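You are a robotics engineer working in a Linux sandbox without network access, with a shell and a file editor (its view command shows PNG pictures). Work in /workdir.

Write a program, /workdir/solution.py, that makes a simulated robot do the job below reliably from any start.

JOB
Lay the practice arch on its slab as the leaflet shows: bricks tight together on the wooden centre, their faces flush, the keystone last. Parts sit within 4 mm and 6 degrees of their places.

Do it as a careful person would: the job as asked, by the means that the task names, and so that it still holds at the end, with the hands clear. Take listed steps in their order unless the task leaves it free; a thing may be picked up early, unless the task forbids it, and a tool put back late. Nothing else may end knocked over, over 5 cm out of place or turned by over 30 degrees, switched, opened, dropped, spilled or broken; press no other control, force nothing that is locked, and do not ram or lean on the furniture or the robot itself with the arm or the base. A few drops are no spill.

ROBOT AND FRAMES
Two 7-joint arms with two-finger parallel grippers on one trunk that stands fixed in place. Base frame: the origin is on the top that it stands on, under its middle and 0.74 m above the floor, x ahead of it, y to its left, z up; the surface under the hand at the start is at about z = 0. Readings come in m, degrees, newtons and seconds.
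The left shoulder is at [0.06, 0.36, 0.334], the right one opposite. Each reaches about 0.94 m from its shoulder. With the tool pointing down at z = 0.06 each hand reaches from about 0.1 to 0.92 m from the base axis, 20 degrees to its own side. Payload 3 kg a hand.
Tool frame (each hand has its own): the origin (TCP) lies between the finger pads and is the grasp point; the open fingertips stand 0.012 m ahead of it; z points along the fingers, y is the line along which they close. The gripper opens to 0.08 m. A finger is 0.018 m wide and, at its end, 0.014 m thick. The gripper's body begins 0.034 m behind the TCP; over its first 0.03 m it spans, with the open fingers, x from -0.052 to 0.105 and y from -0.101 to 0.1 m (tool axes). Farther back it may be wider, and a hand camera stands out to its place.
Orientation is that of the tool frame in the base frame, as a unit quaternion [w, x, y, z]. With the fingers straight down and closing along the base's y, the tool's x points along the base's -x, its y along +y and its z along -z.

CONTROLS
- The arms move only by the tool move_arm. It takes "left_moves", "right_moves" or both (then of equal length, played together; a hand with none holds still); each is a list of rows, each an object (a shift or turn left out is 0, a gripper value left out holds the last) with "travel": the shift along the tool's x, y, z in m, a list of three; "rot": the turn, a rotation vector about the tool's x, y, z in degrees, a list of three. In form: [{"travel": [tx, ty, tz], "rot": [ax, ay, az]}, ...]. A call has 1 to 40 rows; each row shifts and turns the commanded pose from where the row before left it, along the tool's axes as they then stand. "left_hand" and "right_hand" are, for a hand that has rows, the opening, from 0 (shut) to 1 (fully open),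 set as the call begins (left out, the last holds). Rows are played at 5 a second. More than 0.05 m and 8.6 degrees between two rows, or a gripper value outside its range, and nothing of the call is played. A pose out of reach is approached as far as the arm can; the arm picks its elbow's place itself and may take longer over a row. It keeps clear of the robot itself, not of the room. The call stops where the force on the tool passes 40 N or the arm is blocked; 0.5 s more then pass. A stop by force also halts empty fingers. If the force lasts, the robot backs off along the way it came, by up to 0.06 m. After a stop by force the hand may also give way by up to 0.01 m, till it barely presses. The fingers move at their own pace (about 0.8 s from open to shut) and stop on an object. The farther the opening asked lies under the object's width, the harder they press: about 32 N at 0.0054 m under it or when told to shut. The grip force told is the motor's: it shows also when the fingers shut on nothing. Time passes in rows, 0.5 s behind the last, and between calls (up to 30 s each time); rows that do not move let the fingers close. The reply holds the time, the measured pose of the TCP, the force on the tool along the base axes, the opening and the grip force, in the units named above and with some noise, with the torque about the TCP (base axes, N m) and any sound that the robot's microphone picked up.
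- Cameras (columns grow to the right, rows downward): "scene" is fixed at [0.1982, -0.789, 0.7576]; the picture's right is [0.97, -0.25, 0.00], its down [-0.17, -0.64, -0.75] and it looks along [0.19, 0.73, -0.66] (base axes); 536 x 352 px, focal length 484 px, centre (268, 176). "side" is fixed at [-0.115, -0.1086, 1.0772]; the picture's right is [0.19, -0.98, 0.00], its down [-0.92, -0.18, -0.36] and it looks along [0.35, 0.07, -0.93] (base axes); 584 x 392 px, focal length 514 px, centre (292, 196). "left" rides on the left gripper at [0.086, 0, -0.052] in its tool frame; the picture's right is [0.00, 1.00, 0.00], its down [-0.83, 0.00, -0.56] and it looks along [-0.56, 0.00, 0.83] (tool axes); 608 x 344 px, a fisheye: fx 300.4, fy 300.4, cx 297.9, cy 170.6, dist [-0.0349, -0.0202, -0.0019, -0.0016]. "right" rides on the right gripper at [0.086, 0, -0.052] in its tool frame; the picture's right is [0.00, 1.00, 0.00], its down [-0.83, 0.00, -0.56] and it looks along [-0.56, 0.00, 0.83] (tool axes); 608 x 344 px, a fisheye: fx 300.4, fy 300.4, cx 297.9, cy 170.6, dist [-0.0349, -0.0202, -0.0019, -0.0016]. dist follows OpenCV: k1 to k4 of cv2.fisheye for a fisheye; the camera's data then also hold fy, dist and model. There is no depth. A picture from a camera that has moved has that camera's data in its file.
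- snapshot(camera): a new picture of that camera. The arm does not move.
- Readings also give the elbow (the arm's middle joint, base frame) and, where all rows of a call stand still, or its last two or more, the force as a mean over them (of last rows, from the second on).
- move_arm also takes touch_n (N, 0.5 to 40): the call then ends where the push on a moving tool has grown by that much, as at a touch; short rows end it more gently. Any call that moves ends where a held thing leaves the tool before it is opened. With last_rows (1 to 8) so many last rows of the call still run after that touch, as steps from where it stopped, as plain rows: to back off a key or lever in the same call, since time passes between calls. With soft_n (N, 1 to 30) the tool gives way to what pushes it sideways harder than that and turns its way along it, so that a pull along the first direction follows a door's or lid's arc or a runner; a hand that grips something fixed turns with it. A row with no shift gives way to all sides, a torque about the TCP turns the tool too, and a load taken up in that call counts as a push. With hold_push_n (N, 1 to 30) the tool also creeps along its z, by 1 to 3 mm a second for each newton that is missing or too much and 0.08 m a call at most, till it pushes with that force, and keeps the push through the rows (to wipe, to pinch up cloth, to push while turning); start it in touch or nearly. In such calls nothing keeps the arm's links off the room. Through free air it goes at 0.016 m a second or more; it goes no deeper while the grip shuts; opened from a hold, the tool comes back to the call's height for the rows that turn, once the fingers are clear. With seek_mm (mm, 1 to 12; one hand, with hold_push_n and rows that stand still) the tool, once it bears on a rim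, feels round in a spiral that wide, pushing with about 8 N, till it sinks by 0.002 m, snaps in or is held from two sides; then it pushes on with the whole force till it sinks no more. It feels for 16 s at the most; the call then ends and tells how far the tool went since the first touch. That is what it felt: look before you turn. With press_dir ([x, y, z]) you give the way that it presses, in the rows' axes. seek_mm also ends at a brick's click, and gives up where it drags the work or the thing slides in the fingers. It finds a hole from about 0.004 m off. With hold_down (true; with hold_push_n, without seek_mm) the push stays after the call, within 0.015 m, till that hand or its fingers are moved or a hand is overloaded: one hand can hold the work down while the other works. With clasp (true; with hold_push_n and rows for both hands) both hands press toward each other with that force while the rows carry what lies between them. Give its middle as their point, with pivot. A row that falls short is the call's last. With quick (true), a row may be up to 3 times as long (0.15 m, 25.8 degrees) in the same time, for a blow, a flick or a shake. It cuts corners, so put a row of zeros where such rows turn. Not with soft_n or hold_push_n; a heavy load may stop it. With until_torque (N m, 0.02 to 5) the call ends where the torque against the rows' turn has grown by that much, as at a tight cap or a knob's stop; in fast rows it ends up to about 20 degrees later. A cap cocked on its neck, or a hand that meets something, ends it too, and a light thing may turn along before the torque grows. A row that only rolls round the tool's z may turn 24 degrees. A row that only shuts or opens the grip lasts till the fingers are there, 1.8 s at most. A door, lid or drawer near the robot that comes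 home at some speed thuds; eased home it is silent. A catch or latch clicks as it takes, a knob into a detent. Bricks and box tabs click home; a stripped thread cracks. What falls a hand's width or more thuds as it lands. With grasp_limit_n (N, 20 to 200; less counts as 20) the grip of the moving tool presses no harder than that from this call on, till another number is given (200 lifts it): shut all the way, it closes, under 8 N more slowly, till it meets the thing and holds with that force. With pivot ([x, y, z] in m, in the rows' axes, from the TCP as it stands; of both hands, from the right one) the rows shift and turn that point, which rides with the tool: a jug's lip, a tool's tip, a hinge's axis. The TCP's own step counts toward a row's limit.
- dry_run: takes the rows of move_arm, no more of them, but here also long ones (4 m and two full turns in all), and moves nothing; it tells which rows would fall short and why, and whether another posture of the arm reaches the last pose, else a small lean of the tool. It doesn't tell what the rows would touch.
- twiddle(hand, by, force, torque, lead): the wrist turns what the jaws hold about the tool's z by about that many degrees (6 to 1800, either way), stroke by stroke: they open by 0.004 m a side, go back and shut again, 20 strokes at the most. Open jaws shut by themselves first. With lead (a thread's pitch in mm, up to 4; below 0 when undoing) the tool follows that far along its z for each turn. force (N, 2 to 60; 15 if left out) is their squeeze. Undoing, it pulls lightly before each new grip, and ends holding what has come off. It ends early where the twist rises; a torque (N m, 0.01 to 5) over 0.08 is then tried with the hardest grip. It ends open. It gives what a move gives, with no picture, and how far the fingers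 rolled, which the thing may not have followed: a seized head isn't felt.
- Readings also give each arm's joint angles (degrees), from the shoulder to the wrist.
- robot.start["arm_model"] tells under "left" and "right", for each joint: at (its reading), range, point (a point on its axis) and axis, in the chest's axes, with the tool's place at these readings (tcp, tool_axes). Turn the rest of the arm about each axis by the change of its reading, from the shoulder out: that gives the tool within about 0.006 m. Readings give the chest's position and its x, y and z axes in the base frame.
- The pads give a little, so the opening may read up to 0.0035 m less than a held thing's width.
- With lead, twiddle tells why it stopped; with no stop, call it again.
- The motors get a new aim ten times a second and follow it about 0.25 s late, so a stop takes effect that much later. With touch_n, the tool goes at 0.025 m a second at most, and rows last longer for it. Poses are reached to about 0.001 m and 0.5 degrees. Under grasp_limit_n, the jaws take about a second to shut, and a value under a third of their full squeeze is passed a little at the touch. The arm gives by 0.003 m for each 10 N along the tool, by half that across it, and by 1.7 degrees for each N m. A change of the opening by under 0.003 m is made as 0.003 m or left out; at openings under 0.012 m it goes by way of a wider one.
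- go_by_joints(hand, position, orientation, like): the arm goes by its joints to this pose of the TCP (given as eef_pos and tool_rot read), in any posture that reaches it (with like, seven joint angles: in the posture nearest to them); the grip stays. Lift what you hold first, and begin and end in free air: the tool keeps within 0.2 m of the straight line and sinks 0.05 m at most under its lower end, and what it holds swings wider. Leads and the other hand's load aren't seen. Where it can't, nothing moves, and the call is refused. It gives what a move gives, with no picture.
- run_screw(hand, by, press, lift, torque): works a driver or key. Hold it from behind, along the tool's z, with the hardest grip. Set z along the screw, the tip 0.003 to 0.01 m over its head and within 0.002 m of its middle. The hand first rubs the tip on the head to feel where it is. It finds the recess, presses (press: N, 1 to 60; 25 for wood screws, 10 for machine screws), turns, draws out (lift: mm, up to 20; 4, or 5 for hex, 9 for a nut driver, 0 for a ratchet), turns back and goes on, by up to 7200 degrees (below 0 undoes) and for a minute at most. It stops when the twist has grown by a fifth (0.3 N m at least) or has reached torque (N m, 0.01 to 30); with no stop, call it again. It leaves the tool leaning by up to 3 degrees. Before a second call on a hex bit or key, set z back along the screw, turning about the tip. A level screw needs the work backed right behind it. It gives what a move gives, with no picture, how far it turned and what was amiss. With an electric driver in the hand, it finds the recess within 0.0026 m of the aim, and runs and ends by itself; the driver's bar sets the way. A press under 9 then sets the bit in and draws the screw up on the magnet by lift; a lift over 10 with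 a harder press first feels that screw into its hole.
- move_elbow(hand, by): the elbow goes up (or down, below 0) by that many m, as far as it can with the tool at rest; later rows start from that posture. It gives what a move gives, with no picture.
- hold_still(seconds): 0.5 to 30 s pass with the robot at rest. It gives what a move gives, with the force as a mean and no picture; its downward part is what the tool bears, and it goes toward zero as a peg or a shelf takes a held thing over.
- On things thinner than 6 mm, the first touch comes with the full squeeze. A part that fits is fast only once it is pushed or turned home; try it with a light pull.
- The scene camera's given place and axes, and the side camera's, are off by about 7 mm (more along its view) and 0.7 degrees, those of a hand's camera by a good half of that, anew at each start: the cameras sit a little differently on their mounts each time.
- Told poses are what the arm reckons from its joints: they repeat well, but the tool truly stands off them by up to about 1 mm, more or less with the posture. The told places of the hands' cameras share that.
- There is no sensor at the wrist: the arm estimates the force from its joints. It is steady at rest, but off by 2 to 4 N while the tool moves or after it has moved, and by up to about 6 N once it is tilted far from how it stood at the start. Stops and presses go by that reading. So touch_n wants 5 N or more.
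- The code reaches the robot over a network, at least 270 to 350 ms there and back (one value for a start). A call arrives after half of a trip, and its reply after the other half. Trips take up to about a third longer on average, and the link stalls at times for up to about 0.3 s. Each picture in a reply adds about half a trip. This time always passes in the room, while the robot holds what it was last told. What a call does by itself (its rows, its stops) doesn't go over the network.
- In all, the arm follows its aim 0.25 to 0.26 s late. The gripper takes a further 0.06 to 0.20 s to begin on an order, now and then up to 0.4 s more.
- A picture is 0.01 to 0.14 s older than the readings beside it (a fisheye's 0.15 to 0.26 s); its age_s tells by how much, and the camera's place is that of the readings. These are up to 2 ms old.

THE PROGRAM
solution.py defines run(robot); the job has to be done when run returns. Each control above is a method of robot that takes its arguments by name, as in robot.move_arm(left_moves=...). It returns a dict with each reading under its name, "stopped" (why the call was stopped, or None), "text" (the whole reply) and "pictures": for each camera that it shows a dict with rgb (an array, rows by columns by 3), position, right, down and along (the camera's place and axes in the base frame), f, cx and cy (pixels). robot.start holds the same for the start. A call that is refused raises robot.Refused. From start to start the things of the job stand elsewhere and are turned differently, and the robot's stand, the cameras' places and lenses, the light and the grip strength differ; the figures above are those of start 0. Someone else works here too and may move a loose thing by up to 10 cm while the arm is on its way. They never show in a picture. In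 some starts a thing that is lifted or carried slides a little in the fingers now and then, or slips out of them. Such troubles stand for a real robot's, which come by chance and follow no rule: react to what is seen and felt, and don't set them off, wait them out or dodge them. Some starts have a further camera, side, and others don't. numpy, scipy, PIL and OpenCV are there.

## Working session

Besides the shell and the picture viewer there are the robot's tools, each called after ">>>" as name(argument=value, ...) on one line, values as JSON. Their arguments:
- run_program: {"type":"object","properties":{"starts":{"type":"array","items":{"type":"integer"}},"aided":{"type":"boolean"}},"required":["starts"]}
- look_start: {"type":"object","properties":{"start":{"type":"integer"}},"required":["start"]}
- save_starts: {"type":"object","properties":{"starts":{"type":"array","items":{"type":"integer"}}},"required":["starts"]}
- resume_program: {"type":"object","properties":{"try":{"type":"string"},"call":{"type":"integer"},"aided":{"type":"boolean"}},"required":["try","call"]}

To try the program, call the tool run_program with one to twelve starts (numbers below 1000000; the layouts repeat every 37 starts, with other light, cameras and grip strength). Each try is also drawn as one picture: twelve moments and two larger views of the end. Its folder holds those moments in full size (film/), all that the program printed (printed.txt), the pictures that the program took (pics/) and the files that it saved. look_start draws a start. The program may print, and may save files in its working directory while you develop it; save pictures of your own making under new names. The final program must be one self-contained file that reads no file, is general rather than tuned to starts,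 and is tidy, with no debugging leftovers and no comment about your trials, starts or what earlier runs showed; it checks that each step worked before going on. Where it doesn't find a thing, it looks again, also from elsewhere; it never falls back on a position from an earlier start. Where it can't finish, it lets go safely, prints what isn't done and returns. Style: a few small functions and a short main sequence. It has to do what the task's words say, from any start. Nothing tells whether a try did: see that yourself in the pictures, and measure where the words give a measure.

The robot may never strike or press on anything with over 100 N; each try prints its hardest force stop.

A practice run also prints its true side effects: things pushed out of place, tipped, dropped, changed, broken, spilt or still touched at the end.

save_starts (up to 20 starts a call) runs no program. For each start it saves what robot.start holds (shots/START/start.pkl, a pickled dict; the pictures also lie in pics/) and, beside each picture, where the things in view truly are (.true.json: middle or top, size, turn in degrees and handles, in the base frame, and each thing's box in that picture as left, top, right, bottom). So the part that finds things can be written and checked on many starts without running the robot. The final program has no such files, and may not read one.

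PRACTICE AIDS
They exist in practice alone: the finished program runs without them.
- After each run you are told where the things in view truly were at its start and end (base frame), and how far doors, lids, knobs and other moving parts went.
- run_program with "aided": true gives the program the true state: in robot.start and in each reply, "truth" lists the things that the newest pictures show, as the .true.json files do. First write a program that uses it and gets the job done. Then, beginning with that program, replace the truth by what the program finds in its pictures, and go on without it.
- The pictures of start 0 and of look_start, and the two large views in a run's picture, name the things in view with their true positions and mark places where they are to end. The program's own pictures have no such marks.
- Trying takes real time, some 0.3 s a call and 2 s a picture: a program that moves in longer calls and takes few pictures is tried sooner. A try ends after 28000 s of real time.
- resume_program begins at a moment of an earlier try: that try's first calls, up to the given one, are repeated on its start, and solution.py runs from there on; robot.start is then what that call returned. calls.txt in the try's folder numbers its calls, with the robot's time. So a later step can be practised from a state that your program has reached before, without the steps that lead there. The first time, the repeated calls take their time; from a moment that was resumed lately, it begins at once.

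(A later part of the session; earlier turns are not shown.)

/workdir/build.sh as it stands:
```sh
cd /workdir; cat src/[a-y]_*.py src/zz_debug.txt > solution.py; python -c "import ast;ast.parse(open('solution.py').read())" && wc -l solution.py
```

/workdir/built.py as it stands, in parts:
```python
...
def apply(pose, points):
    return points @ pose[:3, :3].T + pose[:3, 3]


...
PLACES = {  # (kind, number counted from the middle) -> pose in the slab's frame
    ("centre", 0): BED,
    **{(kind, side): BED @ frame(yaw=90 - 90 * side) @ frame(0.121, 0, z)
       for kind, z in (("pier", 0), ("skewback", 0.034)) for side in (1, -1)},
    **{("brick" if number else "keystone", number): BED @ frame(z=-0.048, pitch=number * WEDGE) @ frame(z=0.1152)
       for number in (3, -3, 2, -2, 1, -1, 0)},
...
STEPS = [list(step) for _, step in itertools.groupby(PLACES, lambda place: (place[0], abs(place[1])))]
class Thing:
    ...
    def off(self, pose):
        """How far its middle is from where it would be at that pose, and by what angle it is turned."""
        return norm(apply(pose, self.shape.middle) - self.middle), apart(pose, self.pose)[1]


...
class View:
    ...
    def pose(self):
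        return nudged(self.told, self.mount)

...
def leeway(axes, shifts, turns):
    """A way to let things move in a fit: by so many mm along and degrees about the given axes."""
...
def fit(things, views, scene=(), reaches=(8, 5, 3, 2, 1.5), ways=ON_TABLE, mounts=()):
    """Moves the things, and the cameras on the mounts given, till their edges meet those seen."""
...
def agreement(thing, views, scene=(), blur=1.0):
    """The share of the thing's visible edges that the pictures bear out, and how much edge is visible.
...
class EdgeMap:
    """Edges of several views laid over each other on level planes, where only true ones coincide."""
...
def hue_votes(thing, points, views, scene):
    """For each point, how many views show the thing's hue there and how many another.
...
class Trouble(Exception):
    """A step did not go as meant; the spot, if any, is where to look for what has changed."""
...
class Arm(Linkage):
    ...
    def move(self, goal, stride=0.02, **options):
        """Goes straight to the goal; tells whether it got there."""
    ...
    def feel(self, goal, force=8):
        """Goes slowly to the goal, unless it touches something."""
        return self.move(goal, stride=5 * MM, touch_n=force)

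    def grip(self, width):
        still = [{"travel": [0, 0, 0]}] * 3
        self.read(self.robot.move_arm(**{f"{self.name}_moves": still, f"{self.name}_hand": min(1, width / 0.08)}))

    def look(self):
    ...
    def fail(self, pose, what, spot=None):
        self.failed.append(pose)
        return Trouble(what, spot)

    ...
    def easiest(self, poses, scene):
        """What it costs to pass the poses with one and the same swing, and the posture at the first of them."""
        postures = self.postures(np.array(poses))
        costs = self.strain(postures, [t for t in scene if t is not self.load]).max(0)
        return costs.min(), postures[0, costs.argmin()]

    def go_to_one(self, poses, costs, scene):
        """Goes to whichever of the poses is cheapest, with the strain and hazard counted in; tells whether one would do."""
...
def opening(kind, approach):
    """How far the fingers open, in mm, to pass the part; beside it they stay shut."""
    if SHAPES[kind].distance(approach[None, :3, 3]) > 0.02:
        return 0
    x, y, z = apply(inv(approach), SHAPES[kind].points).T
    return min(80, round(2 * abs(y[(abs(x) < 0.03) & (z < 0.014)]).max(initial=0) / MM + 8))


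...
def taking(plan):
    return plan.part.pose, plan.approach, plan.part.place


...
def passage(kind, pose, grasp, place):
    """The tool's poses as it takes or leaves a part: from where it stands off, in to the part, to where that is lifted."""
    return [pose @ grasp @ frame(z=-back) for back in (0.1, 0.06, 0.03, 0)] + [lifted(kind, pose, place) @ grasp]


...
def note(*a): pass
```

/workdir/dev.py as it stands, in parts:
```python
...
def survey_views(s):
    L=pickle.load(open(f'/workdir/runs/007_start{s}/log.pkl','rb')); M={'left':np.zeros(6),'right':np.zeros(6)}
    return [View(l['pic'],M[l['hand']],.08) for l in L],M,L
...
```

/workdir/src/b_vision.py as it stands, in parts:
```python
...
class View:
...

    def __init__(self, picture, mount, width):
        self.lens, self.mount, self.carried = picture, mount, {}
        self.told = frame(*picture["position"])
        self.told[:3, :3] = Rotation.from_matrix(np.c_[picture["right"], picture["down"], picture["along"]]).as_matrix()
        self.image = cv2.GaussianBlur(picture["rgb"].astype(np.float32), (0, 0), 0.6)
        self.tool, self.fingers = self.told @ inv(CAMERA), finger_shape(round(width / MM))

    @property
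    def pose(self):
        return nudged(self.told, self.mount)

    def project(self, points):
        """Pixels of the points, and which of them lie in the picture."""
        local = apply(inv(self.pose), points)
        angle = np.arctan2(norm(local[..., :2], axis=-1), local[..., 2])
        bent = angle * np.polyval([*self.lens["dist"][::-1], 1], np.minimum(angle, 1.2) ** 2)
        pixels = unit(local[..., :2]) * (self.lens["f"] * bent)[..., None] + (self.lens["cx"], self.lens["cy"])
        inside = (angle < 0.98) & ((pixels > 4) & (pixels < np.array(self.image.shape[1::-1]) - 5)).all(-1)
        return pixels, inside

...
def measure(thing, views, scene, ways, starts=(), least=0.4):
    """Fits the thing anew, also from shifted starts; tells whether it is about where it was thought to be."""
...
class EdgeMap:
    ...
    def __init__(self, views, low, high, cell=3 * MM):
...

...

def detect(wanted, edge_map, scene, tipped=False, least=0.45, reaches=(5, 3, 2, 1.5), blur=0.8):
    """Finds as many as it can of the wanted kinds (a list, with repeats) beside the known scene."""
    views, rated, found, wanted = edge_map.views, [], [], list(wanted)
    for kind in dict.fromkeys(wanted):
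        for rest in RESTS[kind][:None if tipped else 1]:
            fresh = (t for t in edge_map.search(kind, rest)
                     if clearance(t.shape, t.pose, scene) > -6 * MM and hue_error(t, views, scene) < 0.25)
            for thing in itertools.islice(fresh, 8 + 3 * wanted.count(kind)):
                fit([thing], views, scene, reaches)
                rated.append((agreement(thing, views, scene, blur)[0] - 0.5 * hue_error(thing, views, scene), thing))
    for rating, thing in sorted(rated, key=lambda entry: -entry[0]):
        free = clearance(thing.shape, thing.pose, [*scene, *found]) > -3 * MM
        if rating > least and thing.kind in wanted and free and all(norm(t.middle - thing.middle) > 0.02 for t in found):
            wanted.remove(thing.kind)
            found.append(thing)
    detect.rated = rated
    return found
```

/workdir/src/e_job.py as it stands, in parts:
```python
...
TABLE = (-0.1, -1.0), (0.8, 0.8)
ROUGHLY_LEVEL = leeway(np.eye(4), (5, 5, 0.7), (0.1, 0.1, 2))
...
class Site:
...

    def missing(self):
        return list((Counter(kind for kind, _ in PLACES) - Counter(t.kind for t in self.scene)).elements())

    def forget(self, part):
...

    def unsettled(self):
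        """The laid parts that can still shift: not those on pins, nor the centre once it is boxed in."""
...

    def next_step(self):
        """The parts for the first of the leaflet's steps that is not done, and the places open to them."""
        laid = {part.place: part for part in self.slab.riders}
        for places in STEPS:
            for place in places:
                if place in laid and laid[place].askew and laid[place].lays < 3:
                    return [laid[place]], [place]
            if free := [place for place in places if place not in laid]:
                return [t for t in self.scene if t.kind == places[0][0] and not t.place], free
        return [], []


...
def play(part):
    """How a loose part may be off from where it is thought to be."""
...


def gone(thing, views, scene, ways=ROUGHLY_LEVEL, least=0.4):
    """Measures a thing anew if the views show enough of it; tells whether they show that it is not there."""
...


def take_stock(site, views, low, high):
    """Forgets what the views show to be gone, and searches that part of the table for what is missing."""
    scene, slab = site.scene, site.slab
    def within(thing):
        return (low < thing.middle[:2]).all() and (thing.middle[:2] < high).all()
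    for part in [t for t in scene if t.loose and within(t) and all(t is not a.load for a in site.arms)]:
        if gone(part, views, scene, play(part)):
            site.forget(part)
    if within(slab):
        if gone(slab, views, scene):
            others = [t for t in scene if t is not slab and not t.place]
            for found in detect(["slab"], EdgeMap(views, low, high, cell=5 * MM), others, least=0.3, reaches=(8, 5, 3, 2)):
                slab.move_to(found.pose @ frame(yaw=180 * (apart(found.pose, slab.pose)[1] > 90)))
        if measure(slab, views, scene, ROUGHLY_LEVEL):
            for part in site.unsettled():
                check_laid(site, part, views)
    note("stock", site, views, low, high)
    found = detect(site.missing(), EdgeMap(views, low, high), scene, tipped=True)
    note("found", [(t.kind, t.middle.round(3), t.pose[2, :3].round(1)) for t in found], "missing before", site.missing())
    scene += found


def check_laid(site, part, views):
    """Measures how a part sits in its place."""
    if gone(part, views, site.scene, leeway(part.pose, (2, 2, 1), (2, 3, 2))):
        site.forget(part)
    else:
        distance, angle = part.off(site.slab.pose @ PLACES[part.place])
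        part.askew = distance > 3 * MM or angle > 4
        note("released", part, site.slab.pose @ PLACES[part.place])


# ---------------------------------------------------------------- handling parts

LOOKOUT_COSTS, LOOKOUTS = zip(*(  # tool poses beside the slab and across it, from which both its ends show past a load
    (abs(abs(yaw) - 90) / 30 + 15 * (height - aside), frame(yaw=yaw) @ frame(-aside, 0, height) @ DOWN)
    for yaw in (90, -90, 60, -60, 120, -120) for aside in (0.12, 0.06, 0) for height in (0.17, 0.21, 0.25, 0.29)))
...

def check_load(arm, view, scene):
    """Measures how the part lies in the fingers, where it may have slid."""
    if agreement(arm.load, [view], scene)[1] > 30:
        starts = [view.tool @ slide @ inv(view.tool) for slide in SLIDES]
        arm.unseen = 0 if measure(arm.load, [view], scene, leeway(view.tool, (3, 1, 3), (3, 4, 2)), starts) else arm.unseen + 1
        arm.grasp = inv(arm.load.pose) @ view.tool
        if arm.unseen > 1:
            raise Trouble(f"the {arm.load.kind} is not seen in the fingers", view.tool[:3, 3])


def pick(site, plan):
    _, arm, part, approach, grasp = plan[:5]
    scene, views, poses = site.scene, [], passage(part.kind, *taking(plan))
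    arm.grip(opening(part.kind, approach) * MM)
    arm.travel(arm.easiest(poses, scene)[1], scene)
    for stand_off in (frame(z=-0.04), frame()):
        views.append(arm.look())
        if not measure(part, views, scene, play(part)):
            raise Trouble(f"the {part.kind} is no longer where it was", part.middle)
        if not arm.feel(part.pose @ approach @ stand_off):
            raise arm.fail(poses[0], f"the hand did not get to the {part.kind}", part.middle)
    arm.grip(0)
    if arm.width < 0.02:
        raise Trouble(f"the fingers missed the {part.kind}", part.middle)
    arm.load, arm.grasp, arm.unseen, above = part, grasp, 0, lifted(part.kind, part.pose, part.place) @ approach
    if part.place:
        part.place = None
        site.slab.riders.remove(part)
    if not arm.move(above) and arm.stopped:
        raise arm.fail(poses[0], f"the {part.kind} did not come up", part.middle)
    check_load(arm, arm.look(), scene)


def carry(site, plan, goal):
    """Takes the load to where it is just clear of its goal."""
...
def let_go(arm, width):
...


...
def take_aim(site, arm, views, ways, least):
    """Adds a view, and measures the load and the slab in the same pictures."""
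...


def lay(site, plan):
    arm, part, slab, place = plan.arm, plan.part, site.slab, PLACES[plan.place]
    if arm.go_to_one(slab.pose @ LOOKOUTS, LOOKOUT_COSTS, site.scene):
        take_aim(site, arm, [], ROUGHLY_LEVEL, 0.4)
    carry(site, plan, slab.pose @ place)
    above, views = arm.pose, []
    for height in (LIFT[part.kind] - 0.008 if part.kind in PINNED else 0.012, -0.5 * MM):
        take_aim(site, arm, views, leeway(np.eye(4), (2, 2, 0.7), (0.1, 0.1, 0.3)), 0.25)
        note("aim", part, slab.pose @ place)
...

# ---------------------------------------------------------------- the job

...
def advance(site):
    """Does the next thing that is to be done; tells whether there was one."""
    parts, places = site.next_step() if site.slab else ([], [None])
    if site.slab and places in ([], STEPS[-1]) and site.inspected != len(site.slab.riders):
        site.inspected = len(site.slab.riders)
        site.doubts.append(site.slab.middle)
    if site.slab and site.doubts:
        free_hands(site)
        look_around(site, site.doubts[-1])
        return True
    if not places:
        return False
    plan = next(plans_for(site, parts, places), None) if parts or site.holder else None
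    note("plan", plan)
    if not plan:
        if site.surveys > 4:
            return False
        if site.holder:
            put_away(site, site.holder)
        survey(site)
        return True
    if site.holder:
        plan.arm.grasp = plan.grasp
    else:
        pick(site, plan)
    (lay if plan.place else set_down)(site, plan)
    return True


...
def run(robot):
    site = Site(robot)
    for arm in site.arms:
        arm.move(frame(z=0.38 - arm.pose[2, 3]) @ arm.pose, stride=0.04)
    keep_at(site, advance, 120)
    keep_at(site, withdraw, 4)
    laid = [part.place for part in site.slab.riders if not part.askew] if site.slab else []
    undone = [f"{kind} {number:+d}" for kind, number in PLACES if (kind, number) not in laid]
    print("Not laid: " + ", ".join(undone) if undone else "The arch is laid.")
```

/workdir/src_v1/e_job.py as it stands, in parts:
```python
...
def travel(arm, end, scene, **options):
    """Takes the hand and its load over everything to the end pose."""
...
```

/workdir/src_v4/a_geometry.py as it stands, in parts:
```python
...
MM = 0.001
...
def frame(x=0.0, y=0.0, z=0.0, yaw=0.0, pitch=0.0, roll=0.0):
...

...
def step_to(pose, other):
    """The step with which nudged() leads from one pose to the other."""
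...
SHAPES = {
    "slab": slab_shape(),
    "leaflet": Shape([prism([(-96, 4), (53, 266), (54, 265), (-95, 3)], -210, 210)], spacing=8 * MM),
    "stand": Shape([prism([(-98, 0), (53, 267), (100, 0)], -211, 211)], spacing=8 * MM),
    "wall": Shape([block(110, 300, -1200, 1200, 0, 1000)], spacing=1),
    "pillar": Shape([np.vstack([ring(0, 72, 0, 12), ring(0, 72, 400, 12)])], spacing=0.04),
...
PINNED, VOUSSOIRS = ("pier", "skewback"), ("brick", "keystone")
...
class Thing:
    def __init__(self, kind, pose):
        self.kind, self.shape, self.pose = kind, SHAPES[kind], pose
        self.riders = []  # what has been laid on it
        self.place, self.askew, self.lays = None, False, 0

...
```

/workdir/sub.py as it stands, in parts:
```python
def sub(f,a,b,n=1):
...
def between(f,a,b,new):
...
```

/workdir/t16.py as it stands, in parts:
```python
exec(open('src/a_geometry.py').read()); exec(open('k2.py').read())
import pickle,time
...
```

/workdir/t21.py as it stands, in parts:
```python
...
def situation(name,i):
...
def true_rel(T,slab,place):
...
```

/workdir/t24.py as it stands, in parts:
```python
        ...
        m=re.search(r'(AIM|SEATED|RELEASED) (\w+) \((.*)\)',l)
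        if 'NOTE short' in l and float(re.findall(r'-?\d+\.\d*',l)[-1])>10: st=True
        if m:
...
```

```bash
cd /workdir && cat dev.py && cat t21.py && cat t23.py && cat sub.py && cat lg.sh raw.sh && ls runs
```

```text
import os, glob, pickle, time, numpy as np, json, re
src=''.join(open(f).read() for f in sorted(glob.glob('/workdir/src/[a-z]_*.py')))
src+='\ndef note(*a): pass\n'
if not os.path.exists('/workdir/built.py') or open('/workdir/built.py').read()!=src: open('/workdir/built.py','w').write(src)
from built import *
from truthlib import truth
np.set_printoptions(precision=2,suppress=True,linewidth=180)
NAME={'arch slab':'slab','arch centre':'centre','pier brick':'pier','skewback':'skewback','arch brick':'brick','keystone':'keystone','leaflet':'leaflet'}
def true_things(T):
    return [Thing(NAME[t['name']],frame(*t['centre'][:2],0,t['yaw']+(90 if t['name']=='leaflet' else 0))) for t in T if t['name'] in NAME]
def survey_views(s):
    L=pickle.load(open(f'/workdir/runs/007_start{s}/log.pkl','rb')); M={'left':np.zeros(6),'right':np.zeros(6)}
    return [View(l['pic'],M[l['hand']],.08) for l in L],M,L
def draw(view,things,reach=2,z=3,scene=None):
    im=cv2.resize(view.lens['rgb'][...,::-1],None,fx=z,fy=z,interpolation=cv2.INTER_CUBIC)
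    for t in things:
        e=find_edges(view,t,things if scene is None else scene,reach)
        for u,o,w in zip(view.project(e.points)[0],e.offset,e.weight):
            cv2.circle(im,tuple(np.round((u+.5)*z-.5).astype(int)),1,(255,0,0) if w<.2 else (0,255,0) if abs(o)<.6 else (0,0,255),-1)
    return im
def yaw_of(T): return np.degrees(np.arctan2(T[1,0],T[0,0]))
def load_run(d):
    L=pickle.load(open(f'/workdir/runs/{d}/log.pkl','rb')); out=[]
    for v in L['views']:
        p=dict(v['pic']); p['rgb']=cv2.imdecode(p['rgb'],1)
        w=View(p,L['mounts'][v['hand']].copy(),v['reading'][v['hand']+'_width']); w.log=v; out.append(w)
    return out
def fitted(view,which=2):
    T={}
    for f in view.log.get('fits',[]):
        T[f[0]]=Thing(f[0],f[which])
        for i,(k,p) in enumerate(f[3]): T[(k,i)]=Thing(k,p)
    return list(T.values())
def show(d,ns,z=2,name='v/a.png',reach=2):
    V=load_run(d); ims=[draw(V[n],fitted(V[n]),reach=reach,z=z) for n in ns]
    cv2.imwrite('/workdir/'+name,np.vstack(ims))
from dev import *
import built, sys
S=pickle.load(open('stocks.pkl','rb')); cache={}
def situation(name,i):
    if name not in cache: cache.clear(); cache[name]=load_run(name)
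    V=cache[name]; st=V[i].log['stock']; views=V[i-st['n']+1:i+1]
    scene=[]; load=None
    for k,p,pl,held in st['scene']:
        t=Thing(k,p); t.place=pl; scene.append(t)
        if held: load=t
    slab=next(t for t in scene if t.kind=='slab'); slab.riders=[t for t in scene if t.place]
    for v,c in zip(views,st['carried']):
        v.carried={load:Thing(*c[0])} if c and load else {}
    T={}
    for v in views:
        for t in v.log['truth']: T[(t['name'],*t['centre'])]=t
    return views,scene,slab,list(T.values())
def true_rel(T,slab,place):
    ts=[t for t in T if t['name']=='arch slab']
    if not ts: return None
    P=frame(*ts[0]['centre'][:2],0,ts[0]['yaw'])
    if apart(P,slab.pose)[1]>90: P=P@frame(yaw=180)
    pose=P@PLACES[place]; c=apply(pose,SHAPES[place[0]].corners); mid=(c.min(0)+c.max(0))/2; mid=apply(pose,SHAPES[place[0]].middle)
    near=[t for t in T if NAME.get(t['name'])==place[0] and norm(t['centre']-mid)<0.012]
    return (near[0]['centre']-mid)@P[:3,:3] if near else False
if __name__=='__main__':
  R=[]
  for name,i in S:
    views,scene,slab,T=situation(name,i)
    if agreement(slab,views,scene)[1]<100: continue
    for place in PLACES:
        if place[0] not in VOUSSOIRS: continue
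        tr=true_rel(T,slab,place)
        if tr is None: continue
        part=next((t for t in slab.riders if t.place==place),None); new=part is None
        if new: part=Thing(place[0],np.eye(4))
        keep=part.pose; goal=slab.pose@PLACES[place]; part.pose=goal
        r0,n=agreement(part,views,scene); h=hue_error(part,views,scene); res=[]
        for reaches,ways in (((12,8,5,3,2,1.5),leeway(goal,(2,2,1),(2,3,2))),((5,3,2,1.5),leeway(goal,(1,1.5,.5),(.5,1,1.5)))):
            part.pose=goal; fit([part],views,scene,reaches,ways)
            res.append((agreement(part,views,scene)[0],(part.middle-apply(goal,part.shape.middle))@slab.pose[:3,:3]*1000,part.off(goal)[1]))
        part.pose=keep
        R.append(dict(name=name,i=i,place=place,present=tr is not False,tr=None if tr is False else tr*1000,r0=r0,n=n,h=h,res=res,nv=len(views),new=new))
  pickle.dump(R,open('laid.pkl','wb'))
from t21 import *
def hue_errors(thing, views, scene):
    points = apply(thing.pose, 0.7 * thing.shape.points[::2] + 0.3 * thing.shape.middle)
    colours = []
    for view in views:
        others = view.beside(thing, scene)
        pixels, shown = view.project(points)
        shown &= view.open_to(points, others) & view.open_to(points + 0.1 * unit(points - view.pose[:3, 3]), [t for t in others if t.kind == thing.kind])
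        colours.append(view.sample(pixels[None])[0][shown])
    return norm(-np.diff(np.log(np.maximum(np.vstack(colours), 0) + 5)) - HUES[thing.kind], axis=1)
R=[]
for name,i in S:
    views,scene,slab,T=situation(name,i)
    if agreement(slab,views,scene)[1]<100: continue
    for place in PLACES:   # make the scene true: unregistered but present parts are added
        if place[0] in VOUSSOIRS and true_rel(T,slab,place) not in (None,False) if not isinstance(true_rel(T,slab,place),np.ndarray) else True:
            if not any(t.place==place for t in slab.riders):
                t=Thing(place[0],slab.pose@PLACES[place]); t.place=place; slab.riders.append(t); scene.append(t)
    for place in PLACES:
        tr=true_rel(T,slab,place)
        if tr is None: continue
        part=next((t for t in slab.riders if t.place==place),None) or Thing(place[0],slab.pose@PLACES[place])
        e=hue_errors(part,views,scene)
        R.append((place[0],tr is not False,len(e),*[(e<k).sum()/(len(e)+1) for k in (.15,.2,.25)],name,i,place))
P=[0,2,10,50,90,98,100]
for kind in ('brick','keystone','centre','pier','skewback'):
    for pr in (True,False):
        r=[x for x in R if x[0]==kind and x[1]==pr and x[2]>20]
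        if r: print(kind,pr,len(r),'n',np.percentile([x[2] for x in r],[0,10,50]),*[np.percentile([x[k] for x in r],P) for k in (3,4,5)],sep='\n   ')
for x in R:
    if x[0]=='brick' and x[2]>20 and (x[4]<.75)==x[1]: print(x)
def sub(f,a,b,n=1):
    f='/workdir/src/'+f; s=open(f).read(); assert s.count(a)>=1,(f,a); open(f,'w').write(s.replace(a,b) if n==0 else s.replace(a,b,n))
def between(f,a,b,new):
    f='/workdir/src/'+f; s=open(f).read(); i=s.index(a); j=s.index(b,i) if b else len(s); open(f,'w').write(s[:i]+new+s[j:])
# brief log: lg.sh RUN [from] [to] [width]
python - "$@" <<'P'
import sys,re
a=sys.argv; out=[]; dry=0
for l in open(f'/workdir/runs/{a[1]}/log.txt'):
    l=re.sub(' +',' ',l.strip()); m=re.match(r'([\d.]+) (c\d+) (v-?\d+) (.*)',l)
    if not m:
        if "Error" in l and "dev abort" not in l: out.append(l)
        continue
    t,c,v,r=m.groups()
    if r.startswith('dry:'):
        dry+=1; last=re.search(r'\((row.*?);',r); continue
    if r.startswith(('RELEASED','SEATED')):
        n=[float(x) for x in re.findall(r'-?\d+\.\d',r)]
        if sum(x*x for x in n[:3])**.5<2.2 and sum(x*x for x in n[3:])**.5<3: continue
    elif r.startswith('refit'):
        n=[float(x) for x in re.findall(r'-?\d+\.\d+',r)]
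        if n[6]>0.45 and sum(x*x for x in n[:3])**.5<3 and sum(x*x for x in n[3:6])**.5<4: continue
    elif r.startswith('STOP'):
        if 'changed by as much' in r: continue
        r=re.sub(r'stopped in row \d+ \(\w+ hand\): |; the commanded pose.*?(?=\[)','',r)
    elif r.startswith('PLAN'):
        if t=='0.0': continue
        r=re.sub(r"grasp | x \[.*|lean/pitch |cost |[(',)]|(?<=\[) | (?=\])|\.(?=[ \]])",'',r); r=re.sub(r'(?<=[ \[-])0\.','.',r)
        if dry: r+=f' ({dry} dry: {last and last.group(1)})'
        dry=0
    elif r.startswith('found'): r=r.replace('array','').replace("'",'')
    elif not r.startswith(('TROUBLE','CRASH','real','NOTE')): continue
    out.append(f'{c} {v} {r}')
w=int(a[4]) if len(a)>4 else 170
print('\n'.join(o[:w] for o in out[int(a[2]) if len(a)>2 else 0:int(a[3]) if len(a)>3 else 999]))
P
# raw.sh RUN c0 c1 [width]
awk -v a=$2 -v b=$3 '{c=substr($2,2)+0; if (c>=a && c<=b) print}' runs/$1/log.txt | sed -E 's/ +/ /g; s/^ ?[0-9.]+ //; s/stopped in row ([0-9]+) \(\w+ hand\): the force on the tool changed by as much as was asked; the commanded pose now lies on the row.s line, as far along as the tool got/touch r\1/; s/\[ /[/g; s/elbow z.*//' | cut -c1-${4:-130}
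002_start1
004_start0
005_start0
006_start0
007_start0
007_start1
007_start13
007_start17
007_start2
007_start23
007_start3
007_start4
007_start5
007_start6
007_start7
007_start8
008_start23
009_start2
009_start24
009_start28
009_start7
010_start1
010_start13
010_start2
010_start24
010_start28
010_start7
011_start1
011_start24
011_start28
012_start28
013_start1
013_start13
013_start24
013_start26
013_start28
013_start7
014_start0
014_start2
014_start3
014_start4
015_start1
015_start13
015_start17
015_start18
015_start2
015_start20
015_start24
015_start28
015_start3
015_start5
016_start23
016_start3
017_start1
017_start13
017_start17
017_start2
017_start20
017_start23
017_start28
017_start5
018_start23
018_start7
```

View /workdir/start0/pics/000_scene.png

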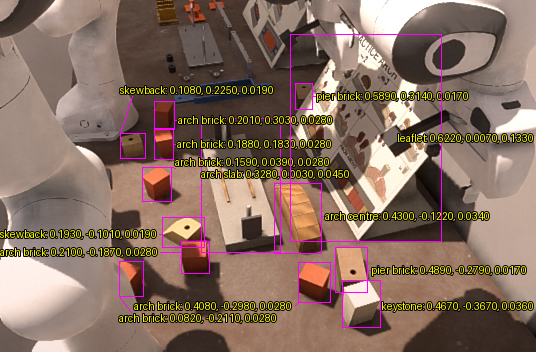

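```bash
cd /workdir && export OMP_NUM_THREADS=1 && cat > t29.py <<'E'
from t21 import *
def hue_share(thing, views, scene):
    points = apply(thing.pose, 0.7 * thing.shape.points[::2] + 0.3 * thing.shape.middle)
    return [v.sum() for v in hue_votes(thing, points, views, scene)]
R=[]
for name,i in S:
    views,scene,slab,T=situation(name,i)
    if agreement(slab,views,scene)[1]<100: continue
    for place in PLACES:
        tr=true_rel(T,slab,place)
        if tr is not None and tr is not False and not any(t.place==place for t in slab.riders):
            t=Thing(place[0],slab.pose@PLACES[place]); t.place=place; slab.riders.append(t); scene.append(t)
    laid={t.place for t in slab.riders}
    step=next((s for s in STEPS if not set(s)<=laid),[])
    for place in PLACES:
        tr=true_rel(T,slab,place)
        if tr is None or (tr is False and place not in step): continue
        part=next((t for t in slab.riders if t.place==place),None) or Thing(place[0],slab.pose@PLACES[place])
        keep=part.pose; goal=slab.pose@PLACES[place]; res=[]
        for reaches,ways in (((12,8,5,3,2,1.5),leeway(goal,(2,2,1),(2,3,2))),((5,3,2,1.5),leeway(goal,(1,1.5,.5),(.5,1,1.5)))):
            part.pose=goal; fit([part],views,scene,reaches,ways)
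            res.append((*agreement(part,views,scene),part.off(goal)[0]*1000,part.off(goal)[1]))
        h=hue_share(part,views,scene); part.pose=keep
        R.append(dict(name=name,i=i,place=place,present=tr is not False,tr=None if tr is False else norm(tr)*1000,h=h,res=res,nv=len(views)))
pickle.dump(R,open('laid2.pkl','wb'))
E
time python t29.py && python - <<'E'
import pickle,numpy as np
np.set_printoptions(precision=2,suppress=True,linewidth=180)
R=pickle.load(open('/workdir/laid2.pkl','rb')); P=[0,2,10,50,90,98,100]
for kind in ('brick','keystone','centre','pier','skewback'):
  for pr in (True,False):
    r=[x for x in R if x['place'][0]==kind and x['present']==pr and x['res'][1][1]>40*x['nv']**.5]
    if not r: continue
    print(kind,pr,len(r))
    if pr: print('  true off',np.percentile([x['tr'] for x in r],P))
    print('  tight rating',np.percentile([x['res'][1][0] for x in r],P),' loose',np.percentile([x['res'][0][0] for x in r],P))
    print('  hue',np.percentile([(x['h'][0]+5)/(sum(x['h'])+15) for x in r],P), 'n',np.percentile([sum(x['h']) for x in r],[0,10,50]))
    print('  sum',np.percentile([x['res'][1][0]+(x['h'][0]+5)/(sum(x['h'])+15) for x in r],P))
    if pr: print('  loose gain',np.percentile([x['res'][0][0]-x['res'][1][0] for x in r],P))
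E
```

```text
brick True 245
  true off [0.3  0.37 0.58 1.19 1.89 2.63 4.56]
  tight rating [0.2  0.32 0.5  0.62 0.72 0.77 0.82]  loose [0.22 0.4  0.5  0.62 0.72 0.78 0.83]
  hue [0.33 0.55 0.73 0.9  0.96 0.97 0.98] n [  0.   56.8 119. ]
  sum [0.76 1.   1.29 1.51 1.64 1.7  1.76]
  loose gain [-0.08 -0.06 -0.02  0.    0.03  0.06  0.18]
brick False 33
  tight rating [0.22 0.23 0.24 0.3  0.39 0.42 0.43]  loose [0.22 0.22 0.24 0.28 0.38 0.42 0.43]
  hue [0.02 0.03 0.05 0.08 0.12 0.17 0.21] n [ 24.   60.8 135. ]
  sum [0.28 0.29 0.31 0.38 0.45 0.54 0.61]
keystone True 11
  true off [0.5  0.5  0.5  0.5  1.12 1.42 1.5 ]
  tight rating [0.73 0.73 0.74 0.77 0.83 0.88 0.89]  loose [0.73 0.73 0.73 0.77 0.83 0.88 0.89]
  hue [0.74 0.75 0.8  0.91 0.92 0.94 0.94] n [ 27.  39. 101.]
  sum [1.47 1.48 1.53 1.67 1.75 1.79 1.8 ]
  loose gain [-0.01 -0.01 -0.    0.    0.01  0.01  0.01]
keystone False 12
  tight rating [0.09 0.09 0.11 0.14 0.27 0.28 0.28]  loose [0.19 0.2  0.24 0.27 0.34 0.36 0.37]
  hue [0.21 0.22 0.22 0.3  0.58 0.6  0.61] n [ 78.   97.6 139. ]
  sum [0.3  0.31 0.32 0.49 0.79 0.81 0.81]
centre True 50
  true off [1.2  1.2  1.2  1.2  1.56 2.11 2.11]
  tight rating [0.34 0.39 0.49 0.62 0.74 0.76 0.81]  loose [0.34 0.38 0.48 0.6  0.75 0.8  0.81]
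  hue [0.71 0.75 0.8  0.93 0.97 0.99 0.99] n [ 43.   75.9 291. ]
  sum [1.25 1.26 1.33 1.54 1.66 1.7  1.78]
  loose gain [-0.21 -0.15 -0.07 -0.    0.05  0.18  0.34]
pier True 82
  true off [0.2  0.2  0.24 1.12 1.56 2.52 2.79]
  tight rating [0.31 0.34 0.45 0.6  0.71 0.79 0.83]  loose [0.26 0.33 0.44 0.62 0.73 0.78 0.84]
  hue [0.33 0.33 0.33 0.33 0.33 0.33 0.33] n [0. 0. 0.]
  sum [0.65 0.67 0.78 0.93 1.04 1.12 1.17]
  loose gain [-0.26 -0.18 -0.03  0.    0.09  0.18  0.26]
skewback True 103
  true off [0.12 0.12 0.24 1.21 1.51 2.24 2.24]
  tight rating [0.71 0.76 0.79 0.85 0.89 0.91 0.92]  loose [0.72 0.75 0.79 0.85 0.89 0.91 0.92]
  hue [0.33 0.33 0.47 0.67 0.76 0.84 0.89] n [ 0.  4. 16.]
  sum [1.08 1.14 1.3  1.51 1.65 1.68 1.72]
  loose gain [-0.01 -0.01 -0.    0.    0.01  0.01  0.02]
real	1m32.132s
user	1m30.988s
sys	0m0.916s
```

```bash
cd /workdir && python - <<'E'
import pickle,numpy as np
np.set_printoptions(precision=2,suppress=True,linewidth=180)
R=pickle.load(open('/workdir/laid2.pkl','rb'))
for x in R:
    if x['present'] and x['res'][1][1]>40*x['nv']**.5 and x['place'][0] in('brick','centre','keystone') and (x['tr']>2.7 or x['res'][0][0]-x['res'][1][0]>.08 or x['res'][1][0]<.42):
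        print(x['name'],x['i'],x['place'],round(x['tr'],1),x['h'],np.array(x['res']).ravel(),x['nv'])
E
```

```text
013_start1 64 ('centre', 0) 1.2 [np.int64(476), np.int64(24)] [  0.65 303.     0.97   0.72   0.56 302.     0.79   0.56] 3
013_start24 112 ('brick', -3) 1.0 [np.int64(165), np.int64(1)] [  0.3  234.     0.49   2.55   0.24 228.     0.35   0.57] 10
013_start24 122 ('centre', 0) 1.2 [np.int64(499), np.int64(11)] [  0.4  831.     1.46   0.67   0.39 831.     1.06   0.52] 10
013_start24 122 ('brick', -3) 1.0 [np.int64(282), np.int64(5)] [  0.41 500.     1.54   2.98   0.23 488.     0.38   1.02] 10
013_start24 132 ('centre', 0) 1.2 [np.int64(491), np.int64(13)] [  0.34 757.     1.19   1.02   0.34 759.     1.01   0.8 ] 10
013_start26 114 ('brick', 2) 1.5 [np.int64(66), np.int64(11)] [  0.44 208.     0.53   2.86   0.39 235.     0.4    0.69] 3
015_start13 104 ('brick', 1) 3.6 [np.int64(131), np.int64(2)] [  0.58 217.     4.33   2.79   0.62 217.     4.2    0.98] 3
015_start13 128 ('brick', -3) 2.7 [np.int64(66), np.int64(2)] [  0.71 199.     1.44   1.13   0.7  201.     1.34   1.03] 3
015_start13 128 ('brick', 1) 4.6 [np.int64(157), np.int64(0)] [  0.56 233.     4.28   2.98   0.64 265.     4.26   0.49] 3
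017_start1 139 ('brick', 2) 0.7 [np.int64(62), np.int64(0)] [  0.41 217.     2.08   1.54   0.39 197.     1.44   0.59] 3
017_start1 169 ('centre', 0) 1.2 [np.int64(143), np.int64(16)] [  0.8  637.     1.48   0.82   0.46 648.     1.33   0.57] 10
017_start1 169 ('brick', 2) 0.7 [np.int64(101), np.int64(0)] [  0.45 444.     1.56   2.91   0.33 366.     0.81   0.41] 10
017_start13 120 ('brick', -2) 1.5 [np.int64(84), np.int64(1)] [  0.35 253.     0.93   1.21   0.36 253.     0.83   0.94] 3
017_start13 130 ('brick', -2) 1.5 [np.int64(8), np.int64(0)] [  0.26 171.     1.63   0.45   0.25 174.     1.05   0.55] 10
017_start13 140 ('centre', 0) 1.2 [np.int64(293), np.int64(7)] [  0.38 261.     2.81   0.69   0.39 341.     1.     1.05] 10
017_start13 140 ('brick', -2) 1.5 [np.int64(6), np.int64(0)] [  0.37 228.     2.43   1.11   0.29 210.     0.96   0.69] 10
017_start13 160 ('brick', -2) 1.5 [np.int64(8), np.int64(0)] [  0.22 243.     2.32   0.99   0.2  222.     1.03   0.67] 10
017_start17 143 ('centre', 0) 1.6 [np.int64(111), np.int64(9)] [  0.66 174.     2.12   0.9    0.49 266.     0.68   0.58] 3
```

```bash
cd /workdir && for d in runs/013_* runs/015_* runs/017_*; do grep -E "NOTE short|did not go home|does not sit right" $d/log.txt | sed -E 's/ +/ /g' | awk -v d=${d#runs/} '{ $1=""; printf "%s %s\n", d, $0}' ; done | sed 's/NOTE short //; s/TROUBLE //' | cut -c1-70 | head -90; grep -h "SEATED" runs/013_*/log.txt runs/015_*/log.txt runs/017_*/log.txt | awk '{print $5}' | sort | uniq -c
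```

```text
013_start1  c367 v77 brick [ 0.1 0.2 -3.1]
013_start1  c400 v84 brick [ 0.4 0.5 -1.7]
013_start13  c132 v29 pier [-0.8 -1. -1.5]
013_start13  c194 v43 skewback [-0.6 -1.1 -1.8]
013_start24  c101 v22 pier [-0.9 -0.2 51.2]
013_start24  c102 v22 pier [-1.2 -0.1 32.8]
013_start24  c103 v22 pier [-1. 0.1 29.6]
013_start24  c105 v22 the pier did not go home
013_start24  c132 v28 pier [-1.3 -0.4 50.8]
013_start24  c133 v28 pier [-2.3 -0.1 38.2]
013_start24  c134 v28 pier [-2.2 0.1 37.3]
013_start24  c136 v28 the pier did not go home
013_start26  c287 v62 brick [-1.1 0.5 -1.2]
013_start28  c99 v22 pier [ 1.1 0.6 -1.4]
013_start28  c189 v41 skewback [ 0.7 1.3 -1.8]
013_start28  c255 v53 skewback [-0.3 -2. -2. ]
013_start28  c390 v77 brick [-0.2 0.9 -1.8]
013_start28  c508 v101 brick [-0.1 1.4 -1.7]
013_start7  c67 v15 centre [-1.3 -0.2 -1.1]
013_start7  c100 v22 pier [-1.5 0.6 51.8]
013_start7  c101 v22 pier [-1.1 0. 33.9]
013_start7  c102 v22 pier [-2.1 0.4 32.3]
013_start7  c104 v22 the pier did not go home
013_start7  c130 v28 pier [-0. 0.1 50.4]
013_start7  c135 v29 the pier does not sit right
013_start7  c177 v38 pier [-1. 0.1 50.1]
013_start7  c178 v38 pier [-0.7 0.8 23.6]
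013_start7  c179 v38 pier [-0.3 0.2 7. ]
013_start7  c578 v110 brick [-0.7 0. 1.7]
015_start13  c465 v96 the brick does not sit right
015_start2  c103 v22 pier [ 0.4 -0.1 57.2]
015_start2  c104 v22 pier [-0. -0.2 56.2]
015_start24  c132 v28 pier [-0.7 -0.1 52.8]
015_start24  c133 v28 pier [-0.6 -0.5 32.4]
015_start24  c134 v28 pier [-0.4 -0.6 28.8]
017_start1  c99 v22 pier [-1.6 -0.3 55.7]
017_start1  c100 v22 pier [-1.9 -0.6 54. ]
017_start1  c101 v22 pier [-1.8 -0.3 36.1]
017_start1  c103 v22 the pier did not go home
017_start1  c139 v31 the pier does not sit right
017_start1  c182 v40 pier [-0.5 -0.1 55.1]
017_start1  c183 v40 pier [-0.8 -0.2 1.7]
017_start1  c224 v48 the pier does not sit right
017_start1  c261 v57 pier [ 0.7 -0.5 54. ]
017_start1  c262 v57 pier [ 0.2 0. 54.3]
017_start1  c263 v57 pier [ 0.1 -0.4 53.4]
017_start20  c275 v53 skewback [ 0.9 1.1 26.3]
017_start20  c276 v53 skewback [ 0.8 1.3 26.3]
017_start20  c277 v53 skewback [ 0.9 1.3 26.4]
017_start20  c279 v53 the skewback did not go home
017_start20  c306 v59 skewback [ 0.6 1.1 26.7]
017_start20  c307 v59 skewback [ 0.7 0.6 26.3]
017_start28  c277 v56 the brick does not sit right
017_start28  c315 v65 brick [ 1.1 0.4 52.5]
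017_start28  c316 v65 brick [ 1.2 0.7 52.1]
017_start28  c317 v65 brick [ 1.1 0.5 51.8]
017_start28  c319 v65 the brick did not go home
017_start28  c342 v71 brick [ 0.1 0.9 52.5]
017_start28  c343 v71 brick [-0.4 0.7 52.4]
017_start28  c344 v71 brick [-0.4 0.6 52.4]
017_start28  c346 v71 the brick did not go home
017_start28  c404 v84 brick [-1.1 -0.2 52.4]
017_start28  c405 v84 brick [-0.8 -0.5 52.3]
017_start28  c406 v84 brick [-0.6 -0.6 52.2]
017_start28  c408 v84 the brick did not go home
017_start28  c433 v90 brick [-0.3 0.3 52.3]
017_start28  c434 v90 brick [-0.1 0. 52.2]
017_start28  c435 v90 brick [-0.4 0.1 52. ]
017_start28  c437 v90 the brick did not go home
     87 brick
     21 centre
      7 keystone
     48 pier
     37 skewback
```

```bash
cd /workdir && cp -r src src_v5 && cat > /tmp/e1.py <<'E'
import sys; sys.path.insert(0,'/workdir')
from sub import *
sub('b_vision.py','''def detect(wanted''','''def hue_share(thing, views, scene):
    """About what share of the thing shows the hue of its kind; a third if the views can't tell."""
    points = apply(thing.pose, 0.7 * thing.shape.points[::2] + 0.3 * thing.shape.middle)
    pro, contra = (votes.sum() for votes in hue_votes(thing, points, views, scene))
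    return (pro + 5) / (pro + contra + 15)


def detect(wanted''')
between('e_job.py','''        if measure(slab, views, scene, ROUGHLY_LEVEL):
            for part in site.unsettled''','''    note("stock"''','''        if measure(slab, views, scene, ROUGHLY_LEVEL):
            check_arch(site, views)
''')
between('e_job.py','def check_laid(','# ---------------------------------------------------------------- handling','''def is_seated(site, part, views):
    """Measures how the part sits in its place; tells whether it is there, or None if the views don't show the place."""
    part.pose = goal = site.slab.pose @ PLACES[part.place]
    if agreement(part, views, site.scene)[1] < 40 * len(views) ** 0.5:
        return None
    fit([part], views, site.scene, (5, 3, 2, 1.5), leeway(goal, (1, 1.5, 0.5), (0.5, 1, 1.5)))
    distance, angle = part.off(goal)
    part.askew = part.kind not in PINNED and (distance > 3 * MM or angle > 4)
    note("released", part, goal, agreement(part, views, site.scene), hue_share(part, views, site.scene))
    return agreement(part, views, site.scene)[0] + hue_share(part, views, site.scene) > 0.85


def check_arch(site, views):
    """Forgets laid parts that have left their places, and takes note of missing ones that sit in a place."""
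    for part in site.unsettled():
        if is_seated(site, part, views) is False:
            site.forget(part)
    for place in [place for place in PLACES if place not in site.laid]:
        part = Thing(place[0], site.slab.pose @ PLACES[place], place)
        if part.kind in site.missing() and is_seated(site, part, views):
            site.scene.append(part)
            site.slab.riders.append(part)


''')
sub('e_job.py',"    return agreement(part, views, site.scene)[0] + hue_share(part, views, site.scene) > 0.85","    return bool(agreement(part, views, site.scene)[0] + hue_share(part, views, site.scene) > 0.85)")
sub('a_geometry.py','''    def __init__(self, kind, pose):
        self.kind, self.shape, self.pose = kind, SHAPES[kind], pose
        self.riders = []  # what has been laid on it
        self.place, self.askew, self.lays = None, False, 0''','''    def __init__(self, kind, pose, place=None):
        self.kind, self.shape, self.pose, self.place = kind, SHAPES[kind], pose, place
        self.riders = []  # what has been laid on it
        self.askew, self.lays = False, 0''')
sub('e_job.py','''    def missing(self):''','''    @property
    def laid(self):
        return {part.place: part for part in self.slab.riders} if self.slab else {}

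    def missing(self):''')
sub('e_job.py','''        laid = {part.place: part for part in self.slab.riders}
        for places in STEPS:''','''        laid = self.laid
        for places in STEPS:''')
sub('e_job.py','''    laid = [part.place for part in site.slab.riders if not part.askew] if site.slab else []
    undone = [f"{kind} {number:+d}" for kind, number in PLACES if (kind, number) not in laid]''','''    undone = ["%s %+d" % place for place in PLACES if place not in site.laid or site.laid[place].askew]''')
between('e_job.py','def pick(site, plan):','    arm.grip(0)\n','''def reach(site, plan):
    """Brings the hand to the part, which it measures twice on the way; returns the pose from which it set out."""
    _, arm, part, approach = plan[:4]
    scene, views, poses = site.scene, [], passage(part.kind, *taking(plan))
    arm.grip(opening(part.kind, approach) * MM)
    arm.travel(arm.easiest(poses, scene)[1], scene)
    for stand_off in (frame(z=-0.04), frame()):
        views.append(arm.look())
        moved = gone(part, views, scene, play(part))
        rating, visible = agreement(part, views[-1:], scene)
        if moved or rating < 0.3 and visible > 40:
            raise Trouble(f"the {part.kind} is no longer where it was", part.middle)
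        if not arm.feel(part.pose @ approach @ stand_off):
            raise arm.fail(poses[0], f"the hand did not get to the {part.kind}", part.middle)
    return poses[0]


def push(site, plan):
    arm, part = plan.arm, plan.part
    arm.failed.append(reach(site, plan))
    arm.feel(plan.goal @ plan.approach, 12)
    arm.move(frame(z=0.05) @ arm.pose)
    site.forget(part)
    site.doubts.append(apply(plan.goal, part.shape.middle))


def pick(site, plan):
    _, arm, part, approach, grasp = plan[:5]
    outset = reach(site, plan)
''')
sub('e_job.py','''        raise arm.fail(poses[0], f"the {part.kind} did not come up", part.middle)
    check_load(arm, arm.look(), scene)''','''        raise arm.fail(outset, f"the {part.kind} did not come up", part.middle)
    check_load(arm, arm.look(), site.scene)''')
between('e_job.py','def lay(site, plan):','# ---------------------------------------------------------------- the job','''def lower(site, plan, aside):
    """Takes aim twice as it lowers the load into its place, that many mm off the line; tells whether it got home."""
    arm, part, views = plan.arm, plan.part, []
    descent = [frame(*np.add((x, 0, z), aside) * MM) for x, z in DESCENTS[part.kind]]
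    for stage in (descent[:1], descent):
        take_aim(site, arm, views, leeway(np.eye(4), (2, 2, 0.7), (0.1, 0.1, 0.3)), 0.25)
        goal = site.slab.pose @ PLACES[plan.place]
        note("aim", part, goal)
        if not all(arm.feel(goal @ step @ arm.grasp, 10) for step in stage):
            break
    for force in (12, 15, 20):
        x, y, height = step_to(goal, part.pose)[:3]
        if height > 1.5 * MM: note("NOTE", "short", part.kind, (np.array([x, y, height]) * 1000).round(1))
        if 1.5 * MM < height < 0.011:
            arm.feel(goal @ frame(x, y, -0.5 * MM) @ arm.grasp, force)
    note("seated", part, goal)
    return step_to(goal, part.pose)[2] < 3 * MM


def lay(site, plan):
    arm, part, slab = plan.arm, plan.part, site.slab
    if arm.go_to_one(slab.pose @ LOOKOUTS, LOOKOUT_COSTS, site.scene):
        take_aim(site, arm, [], ROUGHLY_LEVEL, 0.4)
    carry(site, plan, slab.pose @ PLACES[plan.place])
    above = arm.pose
    part.lays += 1
    for aside in ASIDES[part.lays % 2]:
        if lower(site, plan, aside):
            break
        arm.move(above)
    else:
        arm.failed += [above] * (part.lays > 1)
        raise Trouble(f"the {part.kind} did not go home", slab.middle)
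    let_go(arm, (opening(part.kind, arm.grasp) + 2) * MM)
    part.place = plan.place
    slab.riders.append(part)
    views = [arm.look()]
    measure(slab, views, site.scene, ROUGHLY_LEVEL)
    if is_seated(site, part, views) is False or part.askew:
        raise Trouble(f"the {part.kind} does not sit right", slab.middle)


''')
sub('e_job.py','''

def check_load(''','''DESCENTS = {  # the way into a place, in mm outward and up; parts on pins shun the end plate first, then the centre
    "pier": [(-0.8, 68), (-0.8, 48), (0.6, 40), (0.3, -0.5)], "skewback": [(-0.6, 37), (-0.6, 14), (0.3, -0.5)],
    **dict.fromkeys(("centre", *VOUSSOIRS), [(0, 12), (0, -0.5)]),
}
ASIDES = [(0, 0, 0), (0, 1.3, 0), (0, -1.3, 0)], [(0, 0, 0), (-0.7, 0, 0), (0.9, 0, 0)]


def check_load(''')
sub('e_job.py','''    if site.holder:
        plan.arm.grasp = plan.grasp
    else:
        pick(site, plan)
    (lay if plan.place else set_down)(site, plan)
    return True''','''    if site.holder:
        plan.arm.grasp = plan.grasp
    else:
        (pick if opening(plan.part.kind, plan.approach) else push)(site, plan)
    if site.holder:
        (lay if plan.place else set_down)(site, plan)
    return True''')
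sub('zz_debug.txt','''_say(what.upper(), a[0].kind, _v(_mid(a[0], a[1])))''','''_say(what.upper(), a[0].kind, _v(_mid(a[0], a[1])), a[0].place or "", *(np.round(x, 2) for x in a[2:]))''')
E
python /tmp/e1.py && sed -n '/^LOOKOUT_COSTS/,/^def check_load/p' src/e_job.py && sh build.sh
```

```text
LOOKOUT_COSTS, LOOKOUTS = zip(*(  # tool poses beside the slab and across it, from which both its ends show past a load
    (abs(abs(yaw) - 90) / 30 + 15 * (height - aside), frame(yaw=yaw) @ frame(-aside, 0, height) @ DOWN)
    for yaw in (90, -90, 60, -60, 120, -120) for aside in (0.12, 0.06, 0) for height in (0.17, 0.21, 0.25, 0.29)))
SLIDES = [frame(x * MM, 0, z * MM, pitch=pitch) for x, z, pitch in [
    (0, 7, 0), (7, 0, 0), (-7, 0, 0), (0, 0, 12), (0, 0, -12), (0, 14, 0), (0, -7, 0), (0, 7, 25), (0, 7, -25), (0, 0, 40), (0, 0, -40)]]
DESCENTS = {  # the way into a place, in mm outward and up; parts on pins shun the end plate first, then the centre
    "pier": [(-0.8, 68), (-0.8, 48), (0.6, 40), (0.3, -0.5)], "skewback": [(-0.6, 37), (-0.6, 14), (0.3, -0.5)],
    **dict.fromkeys(("centre", *VOUSSOIRS), [(0, 12), (0, -0.5)]),
}
ASIDES = [(0, 0, 0), (0, 1.3, 0), (0, -1.3, 0)], [(0, 0, 0), (-0.7, 0, 0), (0.9, 0, 0)]


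def check_load(arm, view, scene):
1564 solution.py
```

```bash
cd /workdir && cat > /tmp/e2.py <<'E'
import sys; sys.path.insert(0,'/workdir')
from sub import *
sub('e_job.py','def is_seated(site, part, views):','def is_seated(site, part, views, least=0):')
sub('e_job.py',"    return bool(agreement(part, views, site.scene)[0] + hue_share(part, views, site.scene) > 0.85)","    return bool(agreement(part, views, site.scene)[0] > max(least, 0.85 - hue_share(part, views, site.scene)))")
sub('e_job.py',"and is_seated(site, part, views):","and is_seated(site, part, views, least=0.48):")
E
python /tmp/e2.py && sh build.sh && export OMP_NUM_THREADS=1 && cat > t30.py <<'E'
# detect regression on the survey pictures
from dev import *
import sys
for s in map(int,sys.argv[1:]):
    views,M,L=survey_views(s); t0=time.time()
    scene = detect(["slab"], EdgeMap(views, *TABLE, cell=5 * MM), [], least=0.3, reaches=(8, 5, 4), blur=2.5)
    mounts=list(M.values())
    fit(scene, views, reaches=(10, 8, 5, 3, 2, 1.5), mounts=mounts)
    leaflets = detect(["leaflet"] * 2, EdgeMap(views, (0.3, -1), (0.9, 1), cell=8 * MM), scene, least=0.5, reaches=(20, 12, 8, 5, 3, 2), blur=1.2)
    fixed = [Thing("stand", l.pose) for l in leaflets]
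    found = detect([k for k,_ in PLACES], EdgeMap(views, *TABLE), scene + fixed)
    print(s,len(leaflets),len(found),[ (t.kind[:2],round(r,2)) for r,t in detect.rated if t in found],round(time.time()-t0))
E
(python t30.py 0 2 13 > o1.txt &  python t30.py 3 17 23 > o2.txt; wait; cat o1.txt o2.txt) | sed 's/np.float64//g'
```

```text
1564 solution.py
0 1 12 [('ce', (0.75)), ('pi', (0.79)), ('pi', (0.73)), ('sk', (0.72)), ('sk', (0.73)), ('br', (0.66)), ('br', (0.69)), ('br', (0.65)), ('br', (0.71)), ('br', (0.76)), ('br', (0.7)), ('ke', (0.75))] 29
2 1 12 [('ce', (0.75)), ('pi', (0.78)), ('pi', (0.77)), ('sk', (0.83)), ('sk', (0.86)), ('br', (0.77)), ('br', (0.75)), ('br', (0.73)), ('br', (0.74)), ('br', (0.74)), ('br', (0.78)), ('ke', (0.82))] 26
13 1 12 [('ce', (0.59)), ('pi', (0.76)), ('pi', (0.65)), ('sk', (0.78)), ('sk', (0.7)), ('br', (0.7)), ('br', (0.67)), ('br', (0.71)), ('br', (0.65)), ('br', (0.67)), ('br', (0.57)), ('ke', (0.69))] 24
3 2 12 [('ce', (0.77)), ('pi', (0.77)), ('pi', (0.79)), ('sk', (0.75)), ('sk', (0.75)), ('br', (0.65)), ('br', (0.66)), ('br', (0.69)), ('br', (0.76)), ('br', (0.74)), ('br', (0.71)), ('ke', (0.73))] 29
17 1 12 [('ce', (0.77)), ('pi', (0.75)), ('pi', (0.68)), ('sk', (0.72)), ('sk', (0.7)), ('br', (0.7)), ('br', (0.62)), ('br', (0.72)), ('br', (0.64)), ('br', (0.62)), ('br', (0.64)), ('ke', (0.65))] 28
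23 2 12 [('ce', (0.53)), ('pi', (0.75)), ('pi', (0.73)), ('sk', (0.72)), ('sk', (0.71)), ('br', (0.72)), ('br', (0.62)), ('br', (0.7)), ('br', (0.62)), ('br', (0.57)), ('br', (0.6)), ('ke', (0.69))] 24
```

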